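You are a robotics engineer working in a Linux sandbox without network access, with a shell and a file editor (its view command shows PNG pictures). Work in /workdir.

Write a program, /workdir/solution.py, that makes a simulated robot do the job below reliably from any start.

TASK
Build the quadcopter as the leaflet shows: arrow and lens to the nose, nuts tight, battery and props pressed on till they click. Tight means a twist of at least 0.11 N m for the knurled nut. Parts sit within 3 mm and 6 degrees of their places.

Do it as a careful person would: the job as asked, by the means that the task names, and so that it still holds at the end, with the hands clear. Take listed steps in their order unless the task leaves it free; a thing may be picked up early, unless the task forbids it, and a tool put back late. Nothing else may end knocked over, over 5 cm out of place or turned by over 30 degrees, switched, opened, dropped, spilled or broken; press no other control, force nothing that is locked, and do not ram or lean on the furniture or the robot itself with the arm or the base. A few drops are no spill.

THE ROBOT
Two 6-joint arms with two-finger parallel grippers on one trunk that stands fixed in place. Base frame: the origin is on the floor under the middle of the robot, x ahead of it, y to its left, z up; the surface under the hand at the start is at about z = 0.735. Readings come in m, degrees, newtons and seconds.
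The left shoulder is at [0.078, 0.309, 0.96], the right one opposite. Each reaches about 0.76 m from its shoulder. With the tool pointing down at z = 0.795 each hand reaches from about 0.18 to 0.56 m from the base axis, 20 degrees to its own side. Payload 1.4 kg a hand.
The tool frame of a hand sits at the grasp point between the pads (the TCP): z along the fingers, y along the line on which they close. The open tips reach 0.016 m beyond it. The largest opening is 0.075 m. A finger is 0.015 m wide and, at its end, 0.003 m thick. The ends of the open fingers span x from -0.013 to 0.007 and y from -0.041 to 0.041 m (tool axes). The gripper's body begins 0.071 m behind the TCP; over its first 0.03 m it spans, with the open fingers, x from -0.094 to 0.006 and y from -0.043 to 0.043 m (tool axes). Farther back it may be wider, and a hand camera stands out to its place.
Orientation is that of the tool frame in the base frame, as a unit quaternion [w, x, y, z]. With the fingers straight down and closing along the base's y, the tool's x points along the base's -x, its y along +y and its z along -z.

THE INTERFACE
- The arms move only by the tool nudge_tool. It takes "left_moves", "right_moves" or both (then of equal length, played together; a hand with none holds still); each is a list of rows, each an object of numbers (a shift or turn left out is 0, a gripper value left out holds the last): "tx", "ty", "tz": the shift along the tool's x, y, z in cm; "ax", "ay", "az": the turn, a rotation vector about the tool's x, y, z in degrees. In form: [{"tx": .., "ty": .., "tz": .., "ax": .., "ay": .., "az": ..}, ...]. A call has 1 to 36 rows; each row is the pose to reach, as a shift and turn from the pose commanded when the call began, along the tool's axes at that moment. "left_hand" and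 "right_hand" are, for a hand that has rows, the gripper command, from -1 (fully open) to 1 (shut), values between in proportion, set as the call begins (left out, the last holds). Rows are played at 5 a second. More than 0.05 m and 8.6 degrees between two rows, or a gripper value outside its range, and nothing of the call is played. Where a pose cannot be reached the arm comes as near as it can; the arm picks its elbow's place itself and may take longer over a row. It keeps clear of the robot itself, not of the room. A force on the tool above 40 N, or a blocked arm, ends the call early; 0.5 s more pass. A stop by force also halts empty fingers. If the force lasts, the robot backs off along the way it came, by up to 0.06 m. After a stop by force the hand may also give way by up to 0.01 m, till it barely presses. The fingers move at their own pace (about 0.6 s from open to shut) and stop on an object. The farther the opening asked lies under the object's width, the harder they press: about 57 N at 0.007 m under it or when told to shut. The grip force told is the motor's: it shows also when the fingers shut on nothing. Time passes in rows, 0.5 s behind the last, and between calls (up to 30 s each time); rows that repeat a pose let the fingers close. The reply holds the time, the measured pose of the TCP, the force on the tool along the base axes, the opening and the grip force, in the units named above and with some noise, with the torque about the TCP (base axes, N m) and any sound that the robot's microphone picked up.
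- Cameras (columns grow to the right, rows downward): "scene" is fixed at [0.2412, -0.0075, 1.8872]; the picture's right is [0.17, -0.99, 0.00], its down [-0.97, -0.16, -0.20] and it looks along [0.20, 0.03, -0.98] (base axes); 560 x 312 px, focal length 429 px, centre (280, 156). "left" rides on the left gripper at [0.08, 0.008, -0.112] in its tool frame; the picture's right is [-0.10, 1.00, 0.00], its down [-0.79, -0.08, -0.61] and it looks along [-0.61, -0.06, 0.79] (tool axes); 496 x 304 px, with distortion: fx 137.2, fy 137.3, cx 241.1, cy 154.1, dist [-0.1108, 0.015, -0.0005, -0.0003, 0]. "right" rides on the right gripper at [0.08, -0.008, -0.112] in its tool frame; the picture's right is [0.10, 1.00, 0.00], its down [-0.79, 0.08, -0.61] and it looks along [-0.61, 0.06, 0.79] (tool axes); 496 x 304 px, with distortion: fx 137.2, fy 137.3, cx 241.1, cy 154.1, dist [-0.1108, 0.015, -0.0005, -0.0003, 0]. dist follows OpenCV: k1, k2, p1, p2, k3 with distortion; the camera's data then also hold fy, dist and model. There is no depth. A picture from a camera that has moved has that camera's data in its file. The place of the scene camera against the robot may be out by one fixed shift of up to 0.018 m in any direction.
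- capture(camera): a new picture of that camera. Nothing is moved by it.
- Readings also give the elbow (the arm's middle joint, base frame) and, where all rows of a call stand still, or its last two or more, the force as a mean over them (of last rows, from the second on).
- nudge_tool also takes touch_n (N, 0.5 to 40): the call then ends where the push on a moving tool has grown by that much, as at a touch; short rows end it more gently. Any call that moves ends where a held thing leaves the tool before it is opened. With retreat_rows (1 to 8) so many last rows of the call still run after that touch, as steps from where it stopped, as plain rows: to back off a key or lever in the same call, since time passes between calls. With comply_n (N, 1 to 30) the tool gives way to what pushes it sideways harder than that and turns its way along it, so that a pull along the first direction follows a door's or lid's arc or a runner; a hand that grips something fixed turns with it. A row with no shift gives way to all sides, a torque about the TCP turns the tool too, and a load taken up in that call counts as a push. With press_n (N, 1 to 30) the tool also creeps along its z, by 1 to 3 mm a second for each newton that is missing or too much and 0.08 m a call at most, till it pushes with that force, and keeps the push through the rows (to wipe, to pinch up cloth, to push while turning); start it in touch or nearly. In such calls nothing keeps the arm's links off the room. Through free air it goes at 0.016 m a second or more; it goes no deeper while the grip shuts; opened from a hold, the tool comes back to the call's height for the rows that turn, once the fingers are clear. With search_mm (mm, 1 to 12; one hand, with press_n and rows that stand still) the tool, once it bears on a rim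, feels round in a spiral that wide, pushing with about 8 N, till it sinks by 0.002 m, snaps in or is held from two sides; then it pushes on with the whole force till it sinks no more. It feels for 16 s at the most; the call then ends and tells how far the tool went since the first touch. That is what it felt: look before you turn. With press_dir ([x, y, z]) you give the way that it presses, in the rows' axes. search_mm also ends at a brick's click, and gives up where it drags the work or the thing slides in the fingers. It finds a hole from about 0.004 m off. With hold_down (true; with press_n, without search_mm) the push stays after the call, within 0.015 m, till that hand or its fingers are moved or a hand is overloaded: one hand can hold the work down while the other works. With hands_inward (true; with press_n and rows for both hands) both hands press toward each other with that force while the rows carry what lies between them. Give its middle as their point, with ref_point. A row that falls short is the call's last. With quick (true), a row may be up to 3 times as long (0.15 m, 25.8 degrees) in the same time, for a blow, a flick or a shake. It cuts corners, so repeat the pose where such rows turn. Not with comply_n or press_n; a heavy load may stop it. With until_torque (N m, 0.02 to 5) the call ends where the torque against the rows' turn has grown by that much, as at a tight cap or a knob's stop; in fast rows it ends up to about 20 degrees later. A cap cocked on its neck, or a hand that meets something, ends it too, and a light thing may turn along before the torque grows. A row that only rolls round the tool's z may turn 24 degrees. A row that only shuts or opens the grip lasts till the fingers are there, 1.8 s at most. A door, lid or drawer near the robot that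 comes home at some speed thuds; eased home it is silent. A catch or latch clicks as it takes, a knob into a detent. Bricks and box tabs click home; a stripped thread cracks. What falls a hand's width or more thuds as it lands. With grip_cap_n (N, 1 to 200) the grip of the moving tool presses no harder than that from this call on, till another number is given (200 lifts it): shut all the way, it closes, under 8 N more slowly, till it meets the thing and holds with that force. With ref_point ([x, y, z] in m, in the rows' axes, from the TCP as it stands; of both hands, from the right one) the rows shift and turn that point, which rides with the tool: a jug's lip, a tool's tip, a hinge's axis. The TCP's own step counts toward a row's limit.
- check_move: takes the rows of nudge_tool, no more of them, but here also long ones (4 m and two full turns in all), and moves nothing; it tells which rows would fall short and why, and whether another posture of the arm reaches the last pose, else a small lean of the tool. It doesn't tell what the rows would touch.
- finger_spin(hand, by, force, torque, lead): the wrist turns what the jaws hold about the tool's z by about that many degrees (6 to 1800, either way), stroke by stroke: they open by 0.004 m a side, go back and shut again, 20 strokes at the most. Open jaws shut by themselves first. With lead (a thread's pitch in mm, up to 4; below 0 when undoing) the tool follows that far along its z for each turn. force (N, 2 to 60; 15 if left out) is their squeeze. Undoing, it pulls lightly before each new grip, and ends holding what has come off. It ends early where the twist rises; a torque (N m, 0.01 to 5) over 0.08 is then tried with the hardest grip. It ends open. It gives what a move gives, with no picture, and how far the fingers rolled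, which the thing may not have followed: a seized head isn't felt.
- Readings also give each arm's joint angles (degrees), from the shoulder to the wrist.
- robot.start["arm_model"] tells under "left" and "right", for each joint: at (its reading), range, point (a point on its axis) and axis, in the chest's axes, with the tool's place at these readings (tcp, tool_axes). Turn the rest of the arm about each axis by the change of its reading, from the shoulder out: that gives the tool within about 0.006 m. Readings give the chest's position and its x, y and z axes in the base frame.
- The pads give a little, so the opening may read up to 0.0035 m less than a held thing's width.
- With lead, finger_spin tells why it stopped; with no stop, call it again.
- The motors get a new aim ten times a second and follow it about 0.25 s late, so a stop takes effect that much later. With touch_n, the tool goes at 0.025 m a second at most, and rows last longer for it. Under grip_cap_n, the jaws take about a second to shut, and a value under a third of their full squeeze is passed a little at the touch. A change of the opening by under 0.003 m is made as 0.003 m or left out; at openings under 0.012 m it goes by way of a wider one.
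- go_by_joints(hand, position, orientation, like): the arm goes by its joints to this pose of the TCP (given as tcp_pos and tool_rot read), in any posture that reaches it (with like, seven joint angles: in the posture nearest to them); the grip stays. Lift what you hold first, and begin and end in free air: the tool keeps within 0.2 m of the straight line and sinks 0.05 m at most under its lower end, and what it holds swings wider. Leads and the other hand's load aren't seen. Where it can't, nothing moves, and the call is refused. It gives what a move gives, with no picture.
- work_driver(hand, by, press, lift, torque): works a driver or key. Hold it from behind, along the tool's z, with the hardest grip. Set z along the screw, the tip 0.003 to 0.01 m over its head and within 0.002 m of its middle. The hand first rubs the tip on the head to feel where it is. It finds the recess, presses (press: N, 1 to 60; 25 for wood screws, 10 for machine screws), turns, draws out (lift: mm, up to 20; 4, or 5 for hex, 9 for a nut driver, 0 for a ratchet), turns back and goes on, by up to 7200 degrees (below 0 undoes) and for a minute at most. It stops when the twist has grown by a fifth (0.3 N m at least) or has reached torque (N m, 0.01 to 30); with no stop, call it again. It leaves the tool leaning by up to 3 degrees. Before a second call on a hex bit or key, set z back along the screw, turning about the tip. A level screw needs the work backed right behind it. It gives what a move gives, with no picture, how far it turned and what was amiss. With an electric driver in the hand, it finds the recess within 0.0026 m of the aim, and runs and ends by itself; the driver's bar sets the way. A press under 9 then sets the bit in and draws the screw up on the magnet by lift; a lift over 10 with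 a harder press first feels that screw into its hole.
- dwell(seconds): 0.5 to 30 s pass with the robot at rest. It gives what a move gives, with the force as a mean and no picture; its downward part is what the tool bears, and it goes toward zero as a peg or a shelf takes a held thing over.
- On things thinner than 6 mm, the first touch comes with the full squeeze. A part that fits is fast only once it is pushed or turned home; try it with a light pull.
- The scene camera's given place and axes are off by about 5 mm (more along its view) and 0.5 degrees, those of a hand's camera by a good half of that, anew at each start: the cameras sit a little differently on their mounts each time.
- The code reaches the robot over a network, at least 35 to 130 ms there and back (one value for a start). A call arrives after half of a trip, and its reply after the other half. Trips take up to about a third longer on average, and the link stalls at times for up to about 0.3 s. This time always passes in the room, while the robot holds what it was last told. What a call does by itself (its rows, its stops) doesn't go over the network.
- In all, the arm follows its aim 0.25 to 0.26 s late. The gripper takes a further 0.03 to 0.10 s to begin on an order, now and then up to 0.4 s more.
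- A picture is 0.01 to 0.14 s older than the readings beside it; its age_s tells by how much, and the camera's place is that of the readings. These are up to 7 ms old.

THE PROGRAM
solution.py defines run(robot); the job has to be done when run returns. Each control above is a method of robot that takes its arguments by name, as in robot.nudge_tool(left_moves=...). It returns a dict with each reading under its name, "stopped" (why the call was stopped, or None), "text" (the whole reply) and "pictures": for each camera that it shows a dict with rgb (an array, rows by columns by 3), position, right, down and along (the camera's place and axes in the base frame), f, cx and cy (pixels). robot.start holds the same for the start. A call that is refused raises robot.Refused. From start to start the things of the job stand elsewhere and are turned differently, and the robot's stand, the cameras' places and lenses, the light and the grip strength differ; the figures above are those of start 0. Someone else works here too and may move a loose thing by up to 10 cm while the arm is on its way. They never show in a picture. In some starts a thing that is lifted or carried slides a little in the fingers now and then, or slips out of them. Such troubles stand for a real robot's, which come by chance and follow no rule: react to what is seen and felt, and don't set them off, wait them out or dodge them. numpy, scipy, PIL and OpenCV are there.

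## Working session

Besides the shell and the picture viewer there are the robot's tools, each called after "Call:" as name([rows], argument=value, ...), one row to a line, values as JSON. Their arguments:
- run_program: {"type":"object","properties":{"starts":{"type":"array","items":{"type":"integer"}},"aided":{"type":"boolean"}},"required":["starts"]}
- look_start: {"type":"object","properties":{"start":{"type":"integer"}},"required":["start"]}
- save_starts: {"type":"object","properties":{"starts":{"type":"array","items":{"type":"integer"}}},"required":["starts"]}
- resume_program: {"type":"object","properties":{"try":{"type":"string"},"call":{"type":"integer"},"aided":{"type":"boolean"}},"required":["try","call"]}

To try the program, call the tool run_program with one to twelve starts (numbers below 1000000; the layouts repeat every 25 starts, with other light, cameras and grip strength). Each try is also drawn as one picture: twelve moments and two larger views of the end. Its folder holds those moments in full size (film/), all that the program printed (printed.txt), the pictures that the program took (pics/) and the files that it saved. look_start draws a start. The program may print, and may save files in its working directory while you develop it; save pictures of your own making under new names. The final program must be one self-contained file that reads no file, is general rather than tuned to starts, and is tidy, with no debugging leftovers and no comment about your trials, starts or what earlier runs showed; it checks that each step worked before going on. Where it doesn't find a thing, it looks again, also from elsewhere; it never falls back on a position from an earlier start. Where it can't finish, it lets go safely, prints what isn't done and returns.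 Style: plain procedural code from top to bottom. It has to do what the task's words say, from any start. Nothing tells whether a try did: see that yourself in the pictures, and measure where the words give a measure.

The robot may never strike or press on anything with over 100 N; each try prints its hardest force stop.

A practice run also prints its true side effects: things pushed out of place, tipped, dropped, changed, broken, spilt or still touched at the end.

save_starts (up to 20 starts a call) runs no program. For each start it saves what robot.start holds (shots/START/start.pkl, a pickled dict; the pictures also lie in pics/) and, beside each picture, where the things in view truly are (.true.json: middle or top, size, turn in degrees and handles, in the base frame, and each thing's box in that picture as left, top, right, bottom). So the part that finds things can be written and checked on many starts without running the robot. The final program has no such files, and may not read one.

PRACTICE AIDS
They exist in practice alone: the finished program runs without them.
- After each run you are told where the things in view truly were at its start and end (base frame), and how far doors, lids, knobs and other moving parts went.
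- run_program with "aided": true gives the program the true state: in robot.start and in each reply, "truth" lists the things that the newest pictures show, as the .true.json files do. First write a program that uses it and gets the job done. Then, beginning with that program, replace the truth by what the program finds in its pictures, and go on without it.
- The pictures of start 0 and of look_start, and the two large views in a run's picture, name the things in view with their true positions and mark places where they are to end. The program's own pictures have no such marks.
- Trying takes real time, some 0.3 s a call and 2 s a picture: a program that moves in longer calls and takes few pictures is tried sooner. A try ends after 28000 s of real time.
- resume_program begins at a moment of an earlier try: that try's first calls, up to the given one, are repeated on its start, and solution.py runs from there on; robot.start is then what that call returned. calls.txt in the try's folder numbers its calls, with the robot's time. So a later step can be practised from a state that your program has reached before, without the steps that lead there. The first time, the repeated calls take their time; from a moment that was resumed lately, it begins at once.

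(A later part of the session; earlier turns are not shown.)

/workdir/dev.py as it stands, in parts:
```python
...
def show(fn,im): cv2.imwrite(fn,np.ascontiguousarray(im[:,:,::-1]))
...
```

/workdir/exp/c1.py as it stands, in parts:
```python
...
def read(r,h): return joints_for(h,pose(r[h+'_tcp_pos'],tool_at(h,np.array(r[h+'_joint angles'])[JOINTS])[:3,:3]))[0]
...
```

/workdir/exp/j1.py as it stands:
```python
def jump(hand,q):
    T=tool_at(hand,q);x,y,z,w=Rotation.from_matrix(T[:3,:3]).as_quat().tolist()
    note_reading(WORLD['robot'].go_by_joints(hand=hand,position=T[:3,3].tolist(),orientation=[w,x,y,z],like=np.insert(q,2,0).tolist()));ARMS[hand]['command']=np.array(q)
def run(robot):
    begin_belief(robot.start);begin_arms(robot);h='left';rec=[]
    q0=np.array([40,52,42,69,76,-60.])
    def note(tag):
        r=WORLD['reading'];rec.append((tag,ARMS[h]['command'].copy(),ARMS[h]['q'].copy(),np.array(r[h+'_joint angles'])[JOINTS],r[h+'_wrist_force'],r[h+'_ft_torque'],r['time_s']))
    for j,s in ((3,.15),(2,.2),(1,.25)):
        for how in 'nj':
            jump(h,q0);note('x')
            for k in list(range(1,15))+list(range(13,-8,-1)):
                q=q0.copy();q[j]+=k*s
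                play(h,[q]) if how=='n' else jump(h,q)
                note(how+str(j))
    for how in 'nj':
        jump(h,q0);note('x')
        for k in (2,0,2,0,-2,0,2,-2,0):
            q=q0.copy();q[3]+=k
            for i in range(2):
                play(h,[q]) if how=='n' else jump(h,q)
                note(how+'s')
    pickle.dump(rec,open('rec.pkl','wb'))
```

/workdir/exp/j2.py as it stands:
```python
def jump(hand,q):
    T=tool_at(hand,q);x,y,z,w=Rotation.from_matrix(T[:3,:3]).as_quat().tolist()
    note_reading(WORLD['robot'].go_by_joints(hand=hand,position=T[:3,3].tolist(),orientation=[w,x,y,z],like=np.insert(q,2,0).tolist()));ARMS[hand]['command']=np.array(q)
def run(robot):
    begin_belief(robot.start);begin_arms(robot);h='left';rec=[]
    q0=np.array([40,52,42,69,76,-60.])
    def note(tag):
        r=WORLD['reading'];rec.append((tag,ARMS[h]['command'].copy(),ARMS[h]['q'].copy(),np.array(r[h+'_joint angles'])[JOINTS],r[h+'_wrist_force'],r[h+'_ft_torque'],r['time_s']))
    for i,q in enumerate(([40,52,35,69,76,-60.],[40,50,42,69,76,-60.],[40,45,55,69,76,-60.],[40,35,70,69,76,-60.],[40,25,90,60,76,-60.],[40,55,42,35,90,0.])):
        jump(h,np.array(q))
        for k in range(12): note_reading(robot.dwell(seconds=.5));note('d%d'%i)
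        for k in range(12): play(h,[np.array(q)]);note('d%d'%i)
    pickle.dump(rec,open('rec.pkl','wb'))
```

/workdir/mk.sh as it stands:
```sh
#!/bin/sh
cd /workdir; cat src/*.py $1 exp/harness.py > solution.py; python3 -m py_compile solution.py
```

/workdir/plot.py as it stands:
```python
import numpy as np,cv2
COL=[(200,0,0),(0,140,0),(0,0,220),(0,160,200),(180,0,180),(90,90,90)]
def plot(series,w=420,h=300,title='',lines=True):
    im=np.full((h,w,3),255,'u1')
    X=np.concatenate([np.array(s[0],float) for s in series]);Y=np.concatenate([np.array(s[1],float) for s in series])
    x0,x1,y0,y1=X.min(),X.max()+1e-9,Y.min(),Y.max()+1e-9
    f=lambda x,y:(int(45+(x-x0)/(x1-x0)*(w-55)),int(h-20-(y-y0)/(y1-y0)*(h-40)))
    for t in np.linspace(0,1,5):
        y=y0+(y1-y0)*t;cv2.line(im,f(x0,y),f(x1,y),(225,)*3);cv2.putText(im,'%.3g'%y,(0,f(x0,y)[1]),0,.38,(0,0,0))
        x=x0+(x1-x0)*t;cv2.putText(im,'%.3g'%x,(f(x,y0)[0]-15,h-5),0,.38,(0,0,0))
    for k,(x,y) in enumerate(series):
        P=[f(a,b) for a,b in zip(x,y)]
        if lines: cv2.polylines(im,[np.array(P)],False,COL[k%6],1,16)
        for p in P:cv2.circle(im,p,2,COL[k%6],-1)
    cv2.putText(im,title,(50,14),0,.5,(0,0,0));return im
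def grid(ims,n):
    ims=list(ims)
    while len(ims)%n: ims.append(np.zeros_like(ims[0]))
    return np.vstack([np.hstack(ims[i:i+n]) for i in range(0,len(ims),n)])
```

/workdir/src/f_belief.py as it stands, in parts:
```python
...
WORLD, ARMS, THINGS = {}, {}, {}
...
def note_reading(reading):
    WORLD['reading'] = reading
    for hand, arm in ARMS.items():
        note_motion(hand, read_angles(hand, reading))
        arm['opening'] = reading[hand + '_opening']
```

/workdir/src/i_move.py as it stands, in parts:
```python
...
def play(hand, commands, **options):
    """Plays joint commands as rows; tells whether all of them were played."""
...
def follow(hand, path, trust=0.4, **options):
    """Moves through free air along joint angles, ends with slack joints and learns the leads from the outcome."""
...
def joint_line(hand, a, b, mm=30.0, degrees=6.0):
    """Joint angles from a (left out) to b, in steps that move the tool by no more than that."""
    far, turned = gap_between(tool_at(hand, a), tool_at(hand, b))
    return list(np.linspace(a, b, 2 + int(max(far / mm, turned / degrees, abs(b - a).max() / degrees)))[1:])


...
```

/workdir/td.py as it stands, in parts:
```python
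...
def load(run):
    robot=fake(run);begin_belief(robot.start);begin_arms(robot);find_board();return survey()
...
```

View /workdir/v/a.png

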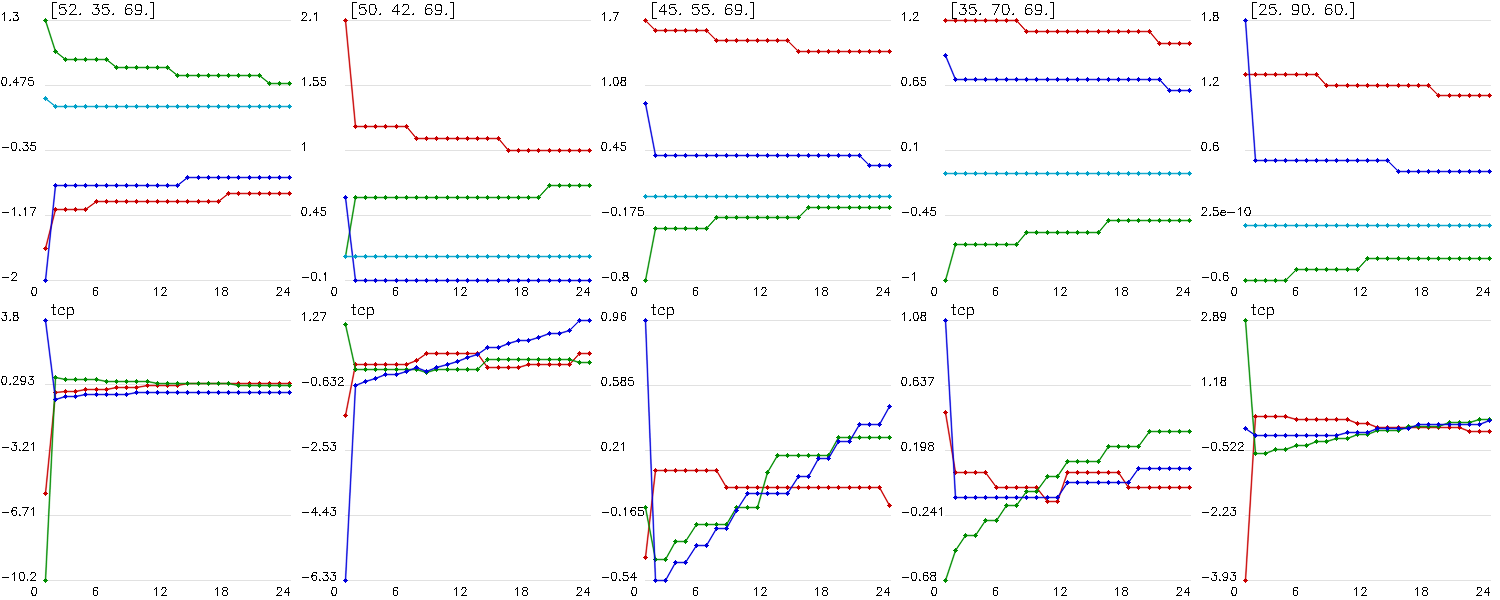

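```bash
cd /workdir && python3 - <<'E'
s=open('exp/j1.py').read()
s=s[:s.index('    for j,s in')]+'''    q0=np.array([40,52,33,69,76,-60.]);travel=follow(h,joint_line(h,ARMS[h]['q'],q0))
    for i,(j,a,n,hold) in enumerate(((5,.002,1,0),(5,.05,1,0),(5,.5,1,0),(5,3,1,0),(5,.5,8,0),(5,.5,1,6),(0,.05,1,0),(3,.1,1,0))):
        play(h,[q0])
        for k in range(14):
            q=q0.copy();q[j]+=a*(-1)**k
            play(h,list(np.linspace(ARMS[h]['command'],q,n+1)[1:])+[q]*hold);note('d%d'%i)
    for i in (8,9):
        q=q0.copy();q[5]+=(-1)**i;play(h,[q]);note('d%d'%i)
        for k in range(6): note_reading(robot.dwell(seconds=12));note('d%d'%i)
    pickle.dump(rec,open('rec.pkl','wb'))
'''
open('exp/j2.py','w').write(s)
E
./mk.sh exp/j2.py
```

```text
(no output)
```

Call:
run_program(starts=[11])

```text
start 11: the program ran to its end; ended at 292 s after 137 calls; force stops 0; side effects: none; picture: runs/016_start11/film.png
truly, at the start (base frame, m): motor arm middle [0.305, 0.305, 0.762], turned 90.0 degrees; motor arm middle [0.367, 0.305, 0.762], turned 90.0 degrees; motor arm middle [0.457, 0.282, 0.762], turned -130.0 degrees; motor arm middle [0.548, 0.393, 0.762], turned -20.0 degrees; arm clamp plate middle [0.335, 0.18, 0.757], turned -90.0 degrees; motor driver board middle [0.349, 0.059, 0.751], turned 28.0 degrees; autopilot board middle [0.515, 0.18, 0.757], turned -90.0 degrees; nose camera middle [0.538, 0.24, 0.758], turned -6.0 degrees; top deck middle [0.542, -0.23, 0.766], turned -90.0 degrees; knurled nut middle [0.354, -0.15, 0.753], turned 104.0 degrees; knurled nut middle [0.267, 0.03, 0.753], turned -158.0 degrees; knurled nut middle [0.266, -0.105, 0.753], turned -19.0 degrees; clip-in battery middle [0.505, -0.353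, 0.761], turned 31.0 degrees; orange push-on prop middle [0.3, -0.375, 0.757], turned -90.0 degrees; green push-on prop middle [0.393, -0.253, 0.754], turned -22.0 degrees; orange push-on prop middle [0.348, -0.4, 0.754], turned 88.0 degrees
truly, at the end (base frame, m): motor arm middle [0.305, 0.305, 0.762], turned 90.0 degrees; motor arm middle [0.367, 0.305, 0.762], turned 90.0 degrees; motor arm middle [0.457, 0.282, 0.762], turned -130.0 degrees; motor arm middle [0.548, 0.393, 0.762], turned -20.0 degrees; arm clamp plate middle [0.335, 0.18, 0.757], turned -90.0 degrees; motor driver board middle [0.349, 0.059, 0.751], turned 28.0 degrees; autopilot board middle [0.515, 0.18, 0.757], turned -90.0 degrees; nose camera middle [0.538, 0.24, 0.758], turned -6.0 degrees; top deck middle [0.542, -0.23, 0.766], turned -90.0 degrees; knurled nut middle [0.354, -0.15, 0.753], turned 104.0 degrees; knurled nut middle [0.267, 0.03, 0.753], turned -158.0 degrees; knurled nut middle [0.266, -0.105, 0.753], turned -19.0 degrees; clip-in battery middle [0.505, -0.353, 0.761], turned 31.0 degrees; orange push-on prop middle [0.3, -0.375, 0.757], turned -90.0 degrees; green push-on prop middle [0.393, -0.253, 0.754], turned -22.0 degrees; orange push-on prop middle [0.348, -0.4, 0.754], turned 88.0 degrees
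```

```bash
cd /workdir && cat > t2.py <<'E'
exec(open("dev.py").read())
ims=[]
for s in (11,):
  rec=pickle.load(open(f'runs/016_start{s}/rec.pkl','rb'))
  for i in range(10):
    r=[x for x in rec if x[0]=='d%d'%i];n=range(len(r))
    ims.append(plot([(n,[x[3][k]-x[1][k] for x in r]) for k in(1,2,3,4,0)],300,300,str(i)))
show('v/a.png',grid(ims,5))
E
python3 t2.py
```

```text
(no output)
```

View /workdir/v/a.png

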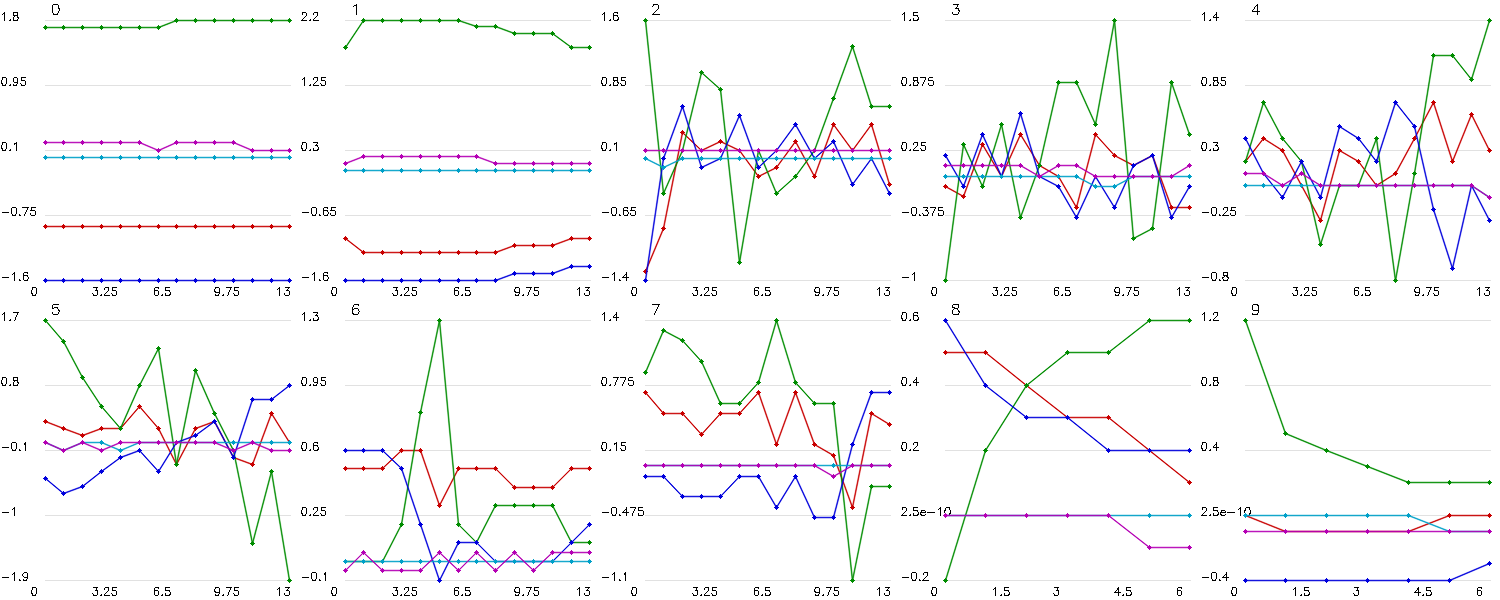

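```bash
cd /workdir; ls; wc -l src/* exp/*
```

```text
MS.pkl
__pycache__
ba.py
ba28.pkl
ba28.py
baf.py
base.py
calib.py
dev.py
dim.json
dim_new.json
dims.py
ex1.py
ex2.py
ex3.py
exp
found0.pkl
found1.pkl
found10.pkl
found11.pkl
found12.pkl
found2.pkl
found21.pkl
found3.pkl
found4.pkl
found5.pkl
found6.pkl
found7.pkl
found8.pkl
found9.pkl
gridloc.py
kin.py
look.py
mk.sh
o0.txt
o1.txt
pics
plot.py
poses28.pkl
runs
shots
solution.py
src
start0
survey28.pkl
t.py
t2.py
td.py
tp.py
tr.py
trace.pkl
up.py
v
   75 src/a_math.py
   95 src/b_solid.py
  102 src/c_parts.py
  110 src/d_cam.py
   72 src/e_arm.py
  159 src/f_belief.py
  142 src/g_see.py
  123 src/h_room.py
  172 src/i_move.py
  178 src/j_find.py
  128 src/k_spot.py
  184 src/l_plan.py
   86 src/m_skill.py
   45 exp/c1.py
   35 exp/harness.py
   41 exp/i1.py
   23 exp/j1.py
   18 exp/j2.py
    6 exp/s1.py
 1794 total
```

```bash
cd /workdir; cat src/a_math.py src/b_solid.py src/c_parts.py src/d_cam.py
```

```text
import copy

import cv2
import numpy as np
from scipy import fft
from scipy.optimize import linprog
from scipy.spatial.transform import Rotation

# ---------------------------------------------------------------- poses

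MM = 0.001
UP = np.array([0.0, 0.0, 1.0])


def unit(v):
    v = np.asarray(v, float)
    return v / (np.linalg.norm(v, axis=-1, keepdims=True) + 1e-12)


def turn(axis, degrees):
    """Rotation matrices about a coordinate axis (0, 1 or 2)."""
    a = np.radians(np.asarray(degrees, float))
    R = np.zeros(a.shape + (3, 3))
    i, j = (axis + 1) % 3, (axis + 2) % 3
    R[..., axis, axis] = 1
    R[..., i, i] = R[..., j, j] = np.cos(a)
    R[..., j, i] = np.sin(a)
    R[..., i, j] = -np.sin(a)
    return R


def pose(p=(0, 0, 0), R=np.eye(3)):
    p, R = np.asarray(p, float), np.asarray(R, float)
    T = np.zeros(np.broadcast_shapes(p.shape[:-1], R.shape[:-2]) + (4, 4))
    T[..., :3, :3], T[..., :3, 3], T[..., 3, 3] = R, p, 1
    return T


def inverse(T):
    R = np.swapaxes(T[..., :3, :3], -1, -2)
    return pose(-(R @ T[..., :3, 3:])[..., 0], R)


def carry(T, points):
    """Points (n, 3) moved by one pose or by a stack of poses."""
    return points @ np.swapaxes(T[..., :3, :3], -1, -2) + T[..., None, :3, 3]


def shifted(T, step):
    return pose(T[..., :3, 3] + step, T[..., :3, :3])


def nudged(T, twist):
    """T shifted and turned about its own origin, both in the outer axes."""
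    return pose(T[:3, 3] + twist[:3], Rotation.from_rotvec(twist[3:]).as_matrix() @ T[:3, :3])


def twist_between(A, B):
    return np.r_[B[:3, 3] - A[:3, 3], Rotation.from_matrix(B[:3, :3] @ A[:3, :3].T).as_rotvec()]


def gap_between(A, B):
    """Distance in mm and angle in degrees."""
    twist = twist_between(A, B)
    return np.linalg.norm(twist[:3]) / MM, np.degrees(np.linalg.norm(twist[3:]))


def heading(v):
    return np.degrees(np.arctan2(v[..., 1], v[..., 0]))


def lean(T):
    return np.degrees(np.arccos(np.clip(T[..., 2, 2], -1, 1)))


# ---------------------------------------------------------------- shapes made of convex solids

COLOURS = {
    'mat': (1, 1, 1), 'wood': (1.15, .94, .65), 'cork': (1.15, .81, .48), 'dark': (.3, .3, .3), 'grey': (.5, .5, .5),
    'silver': (.9, .9, .9), 'white': (1.15, 1.15, 1.15), 'purple': (.36, .2, .5), 'red': (1.05, .3, .25),
    'blue': (.3, .5, .9), 'yellow': (.8, .62, .15), 'brass': (.65, .5, .17), 'teal': (.22, .52, .5),
    'green': (.23, .48, .21), 'orange': (1.25, .65, .24), 'hand': (.3, .3, .3), 'none': (1, 1, 1)}
COLOUR_ID = {name: i for i, name in enumerate(COLOURS)}
PALETTE = np.array(list(COLOURS.values()), float)


def loft(colour, low, z0, high, z1, at=np.eye(4)):
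    """A convex solid between two outlines (mm, anticlockwise)."""
    low, high = np.array(low, float), np.array(high, float)
    points = np.r_[np.c_[low, np.full(len(low), z0)], np.c_[high, np.full(len(high), z1)]]
    return colour, carry(at, points) * MM


def slab(colour, outline, z0, z1, at=np.eye(4)):
    return loft(colour, outline, z0, outline, z1, at)


def oblong(x0, x1, y0, y1):
    return [(x0, y0), (x1, y0), (x1, y1), (x0, y1)]


def mirrored(half):
    """An outline from its half at positive y, given with x rising."""
    return [(x, -y) for x, y in half] + [(x, y) for x, y in half[::-1]]


def ring(x, y, r, n=16):
    a = np.arange(n) * 2 * np.pi / n
    r = r / np.cos(np.pi / n) ** (2 / 3)
    return np.c_[x + r * np.cos(a), y + r * np.sin(a)]


def rod(colour, x, y, r, z0, z1, top=None, at=np.eye(4)):
    n = 16 if r > 3 else 8
    return loft(colour, ring(x, y, r, n), z0, ring(x, y, top or r, n), z1, at)


def make_shape(solids):
    """Corner points, face planes and edges of a list of solids."""
    planes = np.zeros((len(solids), 18, 4))
    planes[..., 3] = -1
    edges, spans, count = [], [], 0
    for s, (_, v) in enumerate(solids):
        n = len(v) // 2
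        for f, face in enumerate([[i, (i + 1) % n, n + (i + 1) % n, n + i] for i in range(n)]
                                 + [list(range(n)), list(range(n, 2 * n))]):
            centre = v[face].mean(0)
            normal = unit(np.cross(v[face] - centre, np.roll(v[face], -1, 0) - centre).sum(0) * 1e6)
            normal *= np.sign(normal @ (centre - v.mean(0)))
            planes[s, f] = np.r_[normal, -normal @ centre]
        for i in range(n):
            j = (i + 1) % n
            edges += [(count + a, count + b, s, f, g) for a, b, f, g in
                      ((i, j, i, n), (n + i, n + j, i, n + 1), (j, n + j, i, j))]
        spans.append(slice(count, count + 2 * n))
        count += 2 * n
    points = np.concatenate([v for _, v in solids])
    centres = np.array([v.mean(0) for _, v in solids])
    middle = (points.min(0) + points.max(0)) / 2
    return {'points': points, 'planes': planes, 'edges': np.array(edges), 'centres': centres, 'spans': spans,
            'radii': np.array([np.linalg.norm(v - v.mean(0), axis=1).max() for _, v in solids]),
            'colour': np.array([COLOUR_ID[c] for c, _ in solids]),
            'middle': middle, 'radius': np.linalg.norm(points - middle, axis=1).max()}


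def cast(scene, origin, rays):
    """For unit rays: distance to the first solid met, its thing's number in the scene, its number and colour."""
    depth = np.full(len(rays), 9.0)
    thing, solid = np.full(len(rays), -1), np.full(len(rays), -1)
    colour = np.full(len(rays), COLOUR_ID['none'])
    for k, (shape, T) in enumerate(scene):
        o, d = (origin - T[:3, 3]) @ T[:3, :3], rays @ T[:3, :3]
        to = shape['middle'] - o
        near = np.nonzero(to @ to - np.maximum(d @ to, 0) ** 2 < shape['radius'] ** 2)[0]
        to = shape['centres'] - o
        i, s = np.nonzero((to * to).sum(1) - np.maximum(d[near] @ to.T, 0) ** 2 < shape['radii'] ** 2)
        if not len(i):
            continue
        i, planes = near[i], shape['planes']
        height = (planes[..., :3] @ o + planes[..., 3])[s]
        slope = np.einsum('nfk,nk->nf', planes[s, :, :3], d[i]) + 1e-12
        t = -height / slope
        enter, leave = np.where(slope < 0, t, 0).max(1), np.where(slope > 0, t, 9).min(1)
        hit = np.nonzero((enter < leave) & (enter > 0) & (enter < depth[i]))[0]
        hit = hit[np.argsort(-enter[hit])]
        i, s = i[hit], s[hit]
        depth[i], thing[i], solid[i], colour[i] = enter[hit], k, s, shape['colour'][s]
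    return depth, thing, solid, colour


# ---------------------------------------------------------------- the kit, measured in mm

QUARTERS = [pose(R=turn(2, a)) for a in (0, 90, 180, 270)]
STUD, POST, MOTOR = 29, 15.25, 95
STUD_TOP, POST_TOP, SHAFT_TOP = 49.5, 30.5, 34
ARM_LENGTH, HOLE_PITCH = 93.35, 19.43


def bevelled(colour, x, y, height, c):
    wide = mirrored([(-x, y - c), (c - x, y), (x - c, y), (x, y - c)])
    narrow = mirrored([(c - x, y - c - .01), (c - x + .01, y - c), (x - c - .01, y - c), (x - c, y - c - .01)])
    return [loft(colour, narrow, 0, wide, c), slab(colour, wide, c, height - c),
            loft(colour, wide, height - c, narrow, height)]


def board_solids():
    """The project board; its frame has the origin under the quadcopter's middle, x to the tail and z up."""
    solids = [slab('mat', oblong(-213.3, 173.3, -448, 448), -1, 0),
              slab('wood', oblong(-213.3, 173.3, -448, 448), -12, -1)]
    solids += [rod('cork', MOTOR, MOTOR, 12.5, 0, 3, at=Q) for Q in QUARTERS]
    return solids + [slab('dark', oblong(x - 20, x + 20, 180, 220), 0, 5.5) for x in (-45, 40)]


def frame_solids():
    mast = pose((58.4, 0, 10.4), turn(1, 28))
    solids = [slab('dark', mirrored([(-44, 20), (-37, 37), (37, 37), (44, 18)]), 0, 3),
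              slab('dark', mirrored([(43.99, 18), (67, 11.7)]), 0, 3),
              slab('dark', mirrored([(-77, 11), (-70, 17), (-43.99, 20)]), 0, 3),
              slab('purple', oblong(53, 63.8, -6.7, 6.7), 3, 10.4),
              rod('dark', 0, 0, 1.5, 0, 31.7, at=mast), rod('red', 0, 0, 5.6, 31.7, 48.2, at=mast)]
    solids += [slab('grey', oblong(*tab), 0, 4.5) for tab in
               ((-15, 15, 37.6, 47.4), (-15, 15, -47.4, -37.6), (67.5, 76.7, -12, 12), (-86.7, -77.5, -12, 12))]
    for Q in QUARTERS:
        solids += [slab('purple', oblong(10.7, 12.8, -12.8, 12.8), 3, 9.3, pose((-59, 0, 0)) @ Q),
                   rod('silver', STUD, STUD, 2.4, 3, STUD_TOP, at=Q), rod('silver', POST, POST, 1.5, 3, POST_TOP, at=Q)]
    return solids


def arm_solids():
    return [slab('dark', mirrored([(-28.6, 5), (-25, 8), (71.6, 8)]), 0, 5),
            slab('dark', mirrored([(71.59, 8), (86.7, 14), (ARM_LENGTH, 14)]), 0, 5),
            rod('dark', ARM_LENGTH, 0, 14, 0, 9.6), rod('purple', ARM_LENGTH, 0, 13.8, 9.6, 23.3),
            rod('silver', ARM_LENGTH, 0, 2.5, 23.3, SHAFT_TOP - 3)]


def clamp_solids():
    solids = [slab('silver', oblong(-23, 23, -23, 23), 0, 3), rod('dark', 0, 0, 3.8, 3, 3.05)]
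    for Q in QUARTERS:
        solids += [slab('silver', [(13.5, 22.99), (22.99, 13.5), (35.5, 26), (35.5, 35.5), (26, 35.5)], 0, 3, Q),
                   rod('dark', STUD, STUD, 2.55, 3, 3.05, at=Q), rod('dark', POST, POST, 1.8, 3, 3.05, at=Q)]
    return solids


def circuit_solids(colour, half):
    return [slab(colour, oblong(-half, half, -half, half), 2.7, 4.5)] + [
        rod('white', POST, POST, 3.5, z0, z1, at=Q) for Q in QUARTERS for z0, z1 in ((0, 2.7), (4.5, 8))]


def deck_solids():
    solids = [slab('dark', mirrored(half), 26, 29) for half in (
        [(-16.01, 22), (16.01, 22)], [(-40, 19), (-36, 36), (-23, 36), (-16, 22)],
        [(16, 22), (23, 36), (36, 36), (44, 16)], [(-70, 13), (-39.99, 19)])]
    solids += [rod('purple', STUD, STUD, 5, 0, 26, at=Q) for Q in QUARTERS]
    for Q in QUARTERS[::2]:
        solids += [slab('purple', oblong(-13.9, 13.9, 16.8, 19), 29, 38, Q),
                   slab('purple', oblong(37, 39.3, -9.6, 9.6), 29, 33.8, Q)]
    return solids


def prop_solids(colour, pitch):
    return [rod('dark', 0, 0, 7.2, 0, 12.5), rod('dark', 0, 0, 7.2, 12.5, 17, 5.9), rod('dark', 0, 0, 5.9, 17, 20, 2.2)
            ] + [slab(colour, ring(0, 0, 1) * [31.3, 6.8], -.6, .6, Q @ pose((31.9, 0, 4.9), turn(0, pitch)))
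                 for Q in QUARTERS[::2]]


def finger_solids(opening):
    sections = [(16, -4.5, 5.8, .6, 3.2), (0, -13.5, 7.4, -.6, 4.4), (-20, -24, 10.6, -1.1, 6), (-40, -38, 8, .1, 17.5)]
    solids = [slab('hand', oblong(-94, 14, -55, 55), -150, -56)]
    for s in (1, -1):
        outlines = [(oblong(x0, x1, *sorted(s * (opening / MM / 2 + y) for y in ys)), z) for z, x0, x1, *ys in sections]
        solids += [loft('dark', *outlines[i + 1], *outlines[i]) for i in range(2)]
        solids += [loft('hand', *outlines[3], *outlines[2]), loft(
            'hand', oblong(-50, 10, *sorted(s * (opening / MM / 2 + y) for y in (0, 29))), -60, *outlines[3])]
    return solids


SHAPES = {kind: make_shape(solids) for kind, solids in {
    'board': board_solids(),
    'table': [slab('wood', oblong(-230, 400, -600, 600), -40, -12)],
    'frame': frame_solids(),
    'arm': arm_solids(),
    'clamp': clamp_solids(),
    'driver': circuit_solids('blue', 22) + [slab('dark', oblong(-10.7, 10.7, -10.7, 10.7), 4.5, 7.1)],
    'camera': bevelled('yellow', 10, 10, 23, 1.5) + [rod('dark', 0, 0, 5.8, 10, 21, at=pose((0, 0, 15), turn(1, -90)))],
    'autopilot': circuit_solids('red', 20.5) + [
        slab('dark', oblong(5.5, 14.3, -5.4, 5.4), 4.5, 6), slab('white', oblong(-2.01, 2.9, -3.1, 3.1), 4.5, 4.6),
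        slab('white', mirrored([(-12.4, .05), (-2, 8.3)]), 4.5, 4.6)],
    'deck': deck_solids(),
    'nut': [rod('brass', 0, 0, 8.25, 0, 11), rod('brass', 0, 0, 8.25, 11, 12, 7.25), rod('dark', 0, 0, 2.6, 12, 12.05)],
    'battery': bevelled('teal', 36, 16, 28, 3),
    'green prop': prop_solids('green', -17.7),
    'orange prop': prop_solids('orange', 17.7)}.items()}
# ---------------------------------------------------------------- pictures

def make_view(picture):
    axes = np.array([picture['right'], picture['down'], picture['along']], float).T
    return {'T': pose(picture['position'], Rotation.from_matrix(axes).as_matrix()),
            'f': np.array([picture['f'], picture.get('fy', picture['f'])]),
            'c': np.array([picture['cx'], picture['cy']]),
            'dist': np.array(picture.get('dist', [0] * 5), float),
            'image': np.asarray(picture['rgb'], np.float32) / 180}


def project(view, points):
    """Pixel places of points; those behind the camera land far outside."""
    X = (points - view['T'][:3, 3]) @ view['T'][:3, :3]
    z = np.maximum(X[..., 2], 0.2 * np.hypot(X[..., 0], X[..., 1]) + 1e-9)
    x, y = X[..., 0] / z, X[..., 1] / z
    k1, k2, p1, p2, k3 = view['dist']
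    r = x * x + y * y
    g = 1 + r * (k1 + r * (k2 + r * k3))
    return np.stack([x * g + 2 * p1 * x * y + p2 * (r + 2 * x * x),
                     y * g + p1 * (r + 2 * y * y) + 2 * p2 * x * y], -1) * view['f'] + view['c']


def rays_through(view, pixels):
    K = np.array([[view['f'][0], 0, view['c'][0]], [0, view['f'][1], view['c'][1]], [0, 0, 1]])
    flat = cv2.undistortPointsIter(np.asarray(pixels, float).reshape(-1, 1, 2), K, view['dist'], None, None,
                                   (cv2.TERM_CRITERIA_COUNT, 25, 0))[:, 0]
    return unit(np.c_[flat, np.ones(len(flat))]) @ view['T'][:3, :3].T


def in_picture(view, pixels, border=2):
    rows, columns = view['image'].shape[:2]
    return ((pixels >= border) & (pixels <= np.array([columns, rows]) - 1 - border)).all(-1)


def sample(image, pixels):
    """Values of an image at pixel places of shape (n, m, 2)."""
    pixels = pixels.astype(np.float32)
    return cv2.remap(image, pixels[..., 0], pixels[..., 1], cv2.INTER_LINEAR, borderMode=cv2.BORDER_REPLICATE)


def pixel_slopes(view, points, normals):
    """How far the pictured points move along the normals for each metre along x, y and z."""
    steps = project(view, points[:, None] + np.r_[np.zeros((1, 3)), np.eye(3) * 1e-5])
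    return np.einsum('nkp,np->nk', steps[:, 1:] - steps[:, :1], normals) / 1e-5


def outline_samples(view, scene, wanted):
    """Points on the visible outlines of the wanted things, with the colours on both sides."""
    eye, found = view['T'][:3, 3], []
    for k in wanted:
        shape, T = scene[k]
        a, b, s, f, g = shape['edges'].T
        o = (eye - T[:3, 3]) @ T[:3, :3]
        facing = shape['planes'][..., :3] @ o + shape['planes'][..., 3] > 0
        edge = np.nonzero(facing[s, f] != facing[s, g])[0]
        A, B = shape['points'][a[edge]], shape['points'][b[edge]]
        length = np.linalg.norm(B - A, axis=1)
        closest = A + (B - A) * np.clip(((o - A) * (B - A)).sum(1) / (length ** 2 + 1e-12), 0, 1)[:, None]
        count = np.ceil(length / np.linalg.norm(closest - o, axis=1) * view['f'][0] / 2).clip(1, 250).astype(int)
        i = np.repeat(np.arange(len(edge)), count)
        t = (np.arange(len(i)) - np.repeat(np.cumsum(count) - count, count) + 0.5) / count[i]
        local, step = A[i] + (B - A)[i] * t[:, None], (B - A)[i] / count[i, None]
        found.append(np.c_[np.full(len(i), k), s[edge][i], edge[i], t, local, carry(T, local), step @ T[:3, :3].T])
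    found = np.concatenate(found)
    found = found[in_picture(view, project(view, found[:, 7:10]), 3)]
    if not len(found):
        return None
    thing, solid, world = found[:, 0].astype(int), found[:, 1].astype(int), found[:, 7:10]
    pixel = project(view, world)
    along = (project(view, world + found[:, 10:] * 0.01) - pixel) * 100
    normal = unit(along)[:, ::-1] * [-1, 1]
    rays = rays_through(view, np.r_[pixel + 0.15 * normal, pixel - 0.15 * normal])
    depth, met, met_solid, colour = (v.reshape(2, -1) for v in cast(scene, eye, rays))
    own = (met == thing) & (met_solid == solid)
    inner, n = own[1].astype(int), np.arange(len(thing))
    normal *= (2 * inner - 1)[:, None]
    inside, outside = colour[inner, n], colour[1 - inner, n]
    keep = (own[0] != own[1]) & (inside != outside)
    for c in ('hand', 'none'):
        keep &= (outside != COLOUR_ID[c]) & (inside != COLOUR_ID[c])
    samples = {'thing': thing, 'solid': solid, 'edge': found[:, 2].astype(int), 't': found[:, 3],
               'local': found[:, 4:7], 'world': world, 'pixel': pixel, 'normal': normal, 'inside': inside,
               'outside': outside, 'weight': np.minimum(np.linalg.norm(along, axis=1) / 2, 1)}
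    return {key: value[keep] for key, value in samples.items()} if keep.any() else None


def find_edges(view, samples, reach):
    """The three best edges across each outline sample: their offsets in pixels and their merits."""
    offsets = np.arange(-reach - 2, reach + 2.1, 0.5)
    normal = samples['normal']
    line = samples['pixel'][:, None] + normal[:, None] * offsets[:, None]
    side = normal[:, None, ::-1] * [-0.8, 0.8]
    profile = sum(sample(view['image'], line + k * side) for k in (-1, 0, 1)) / 3
    a, b = PALETTE[samples['inside']], PALETTE[samples['outside']]
    contrast = b - a
    contrast -= 0.6 * contrast.mean(1, keepdims=True)
    unsure = np.isin(samples['inside'], COLOUR_ID['silver']) | np.isin(samples['outside'], COLOUR_ID['silver'])
    unsure &= np.ptp(contrast, axis=1) < 0.05
    level = np.einsum('nmk,nk->nm', profile, unit(contrast))
    slope = (level[:, 4:] - level[:, :-4]) / 2 + level[:, 3:-1] - level[:, 1:-3]
    slope[unsure] = abs(slope[unsure])
    before, middle, after = slope[:, 1:-3], slope[:, 2:-2], slope[:, 3:-1]
    fine = np.clip((before - after) / np.minimum(before - 2 * middle + after, -1e-6), -1, 1) / 4
    merit = middle ** 2 / (middle ** 2 + 0.2 ** 2) * ((middle >= before) & (middle > after) & (middle > 0.05))
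    merit *= in_picture(view, line[:, 4:-4], 2)
    best = np.argsort(-merit, axis=1)[:, :3]
    return np.take_along_axis(offsets[4:-4] + fine, best, 1), np.take_along_axis(merit, best, 1)
```

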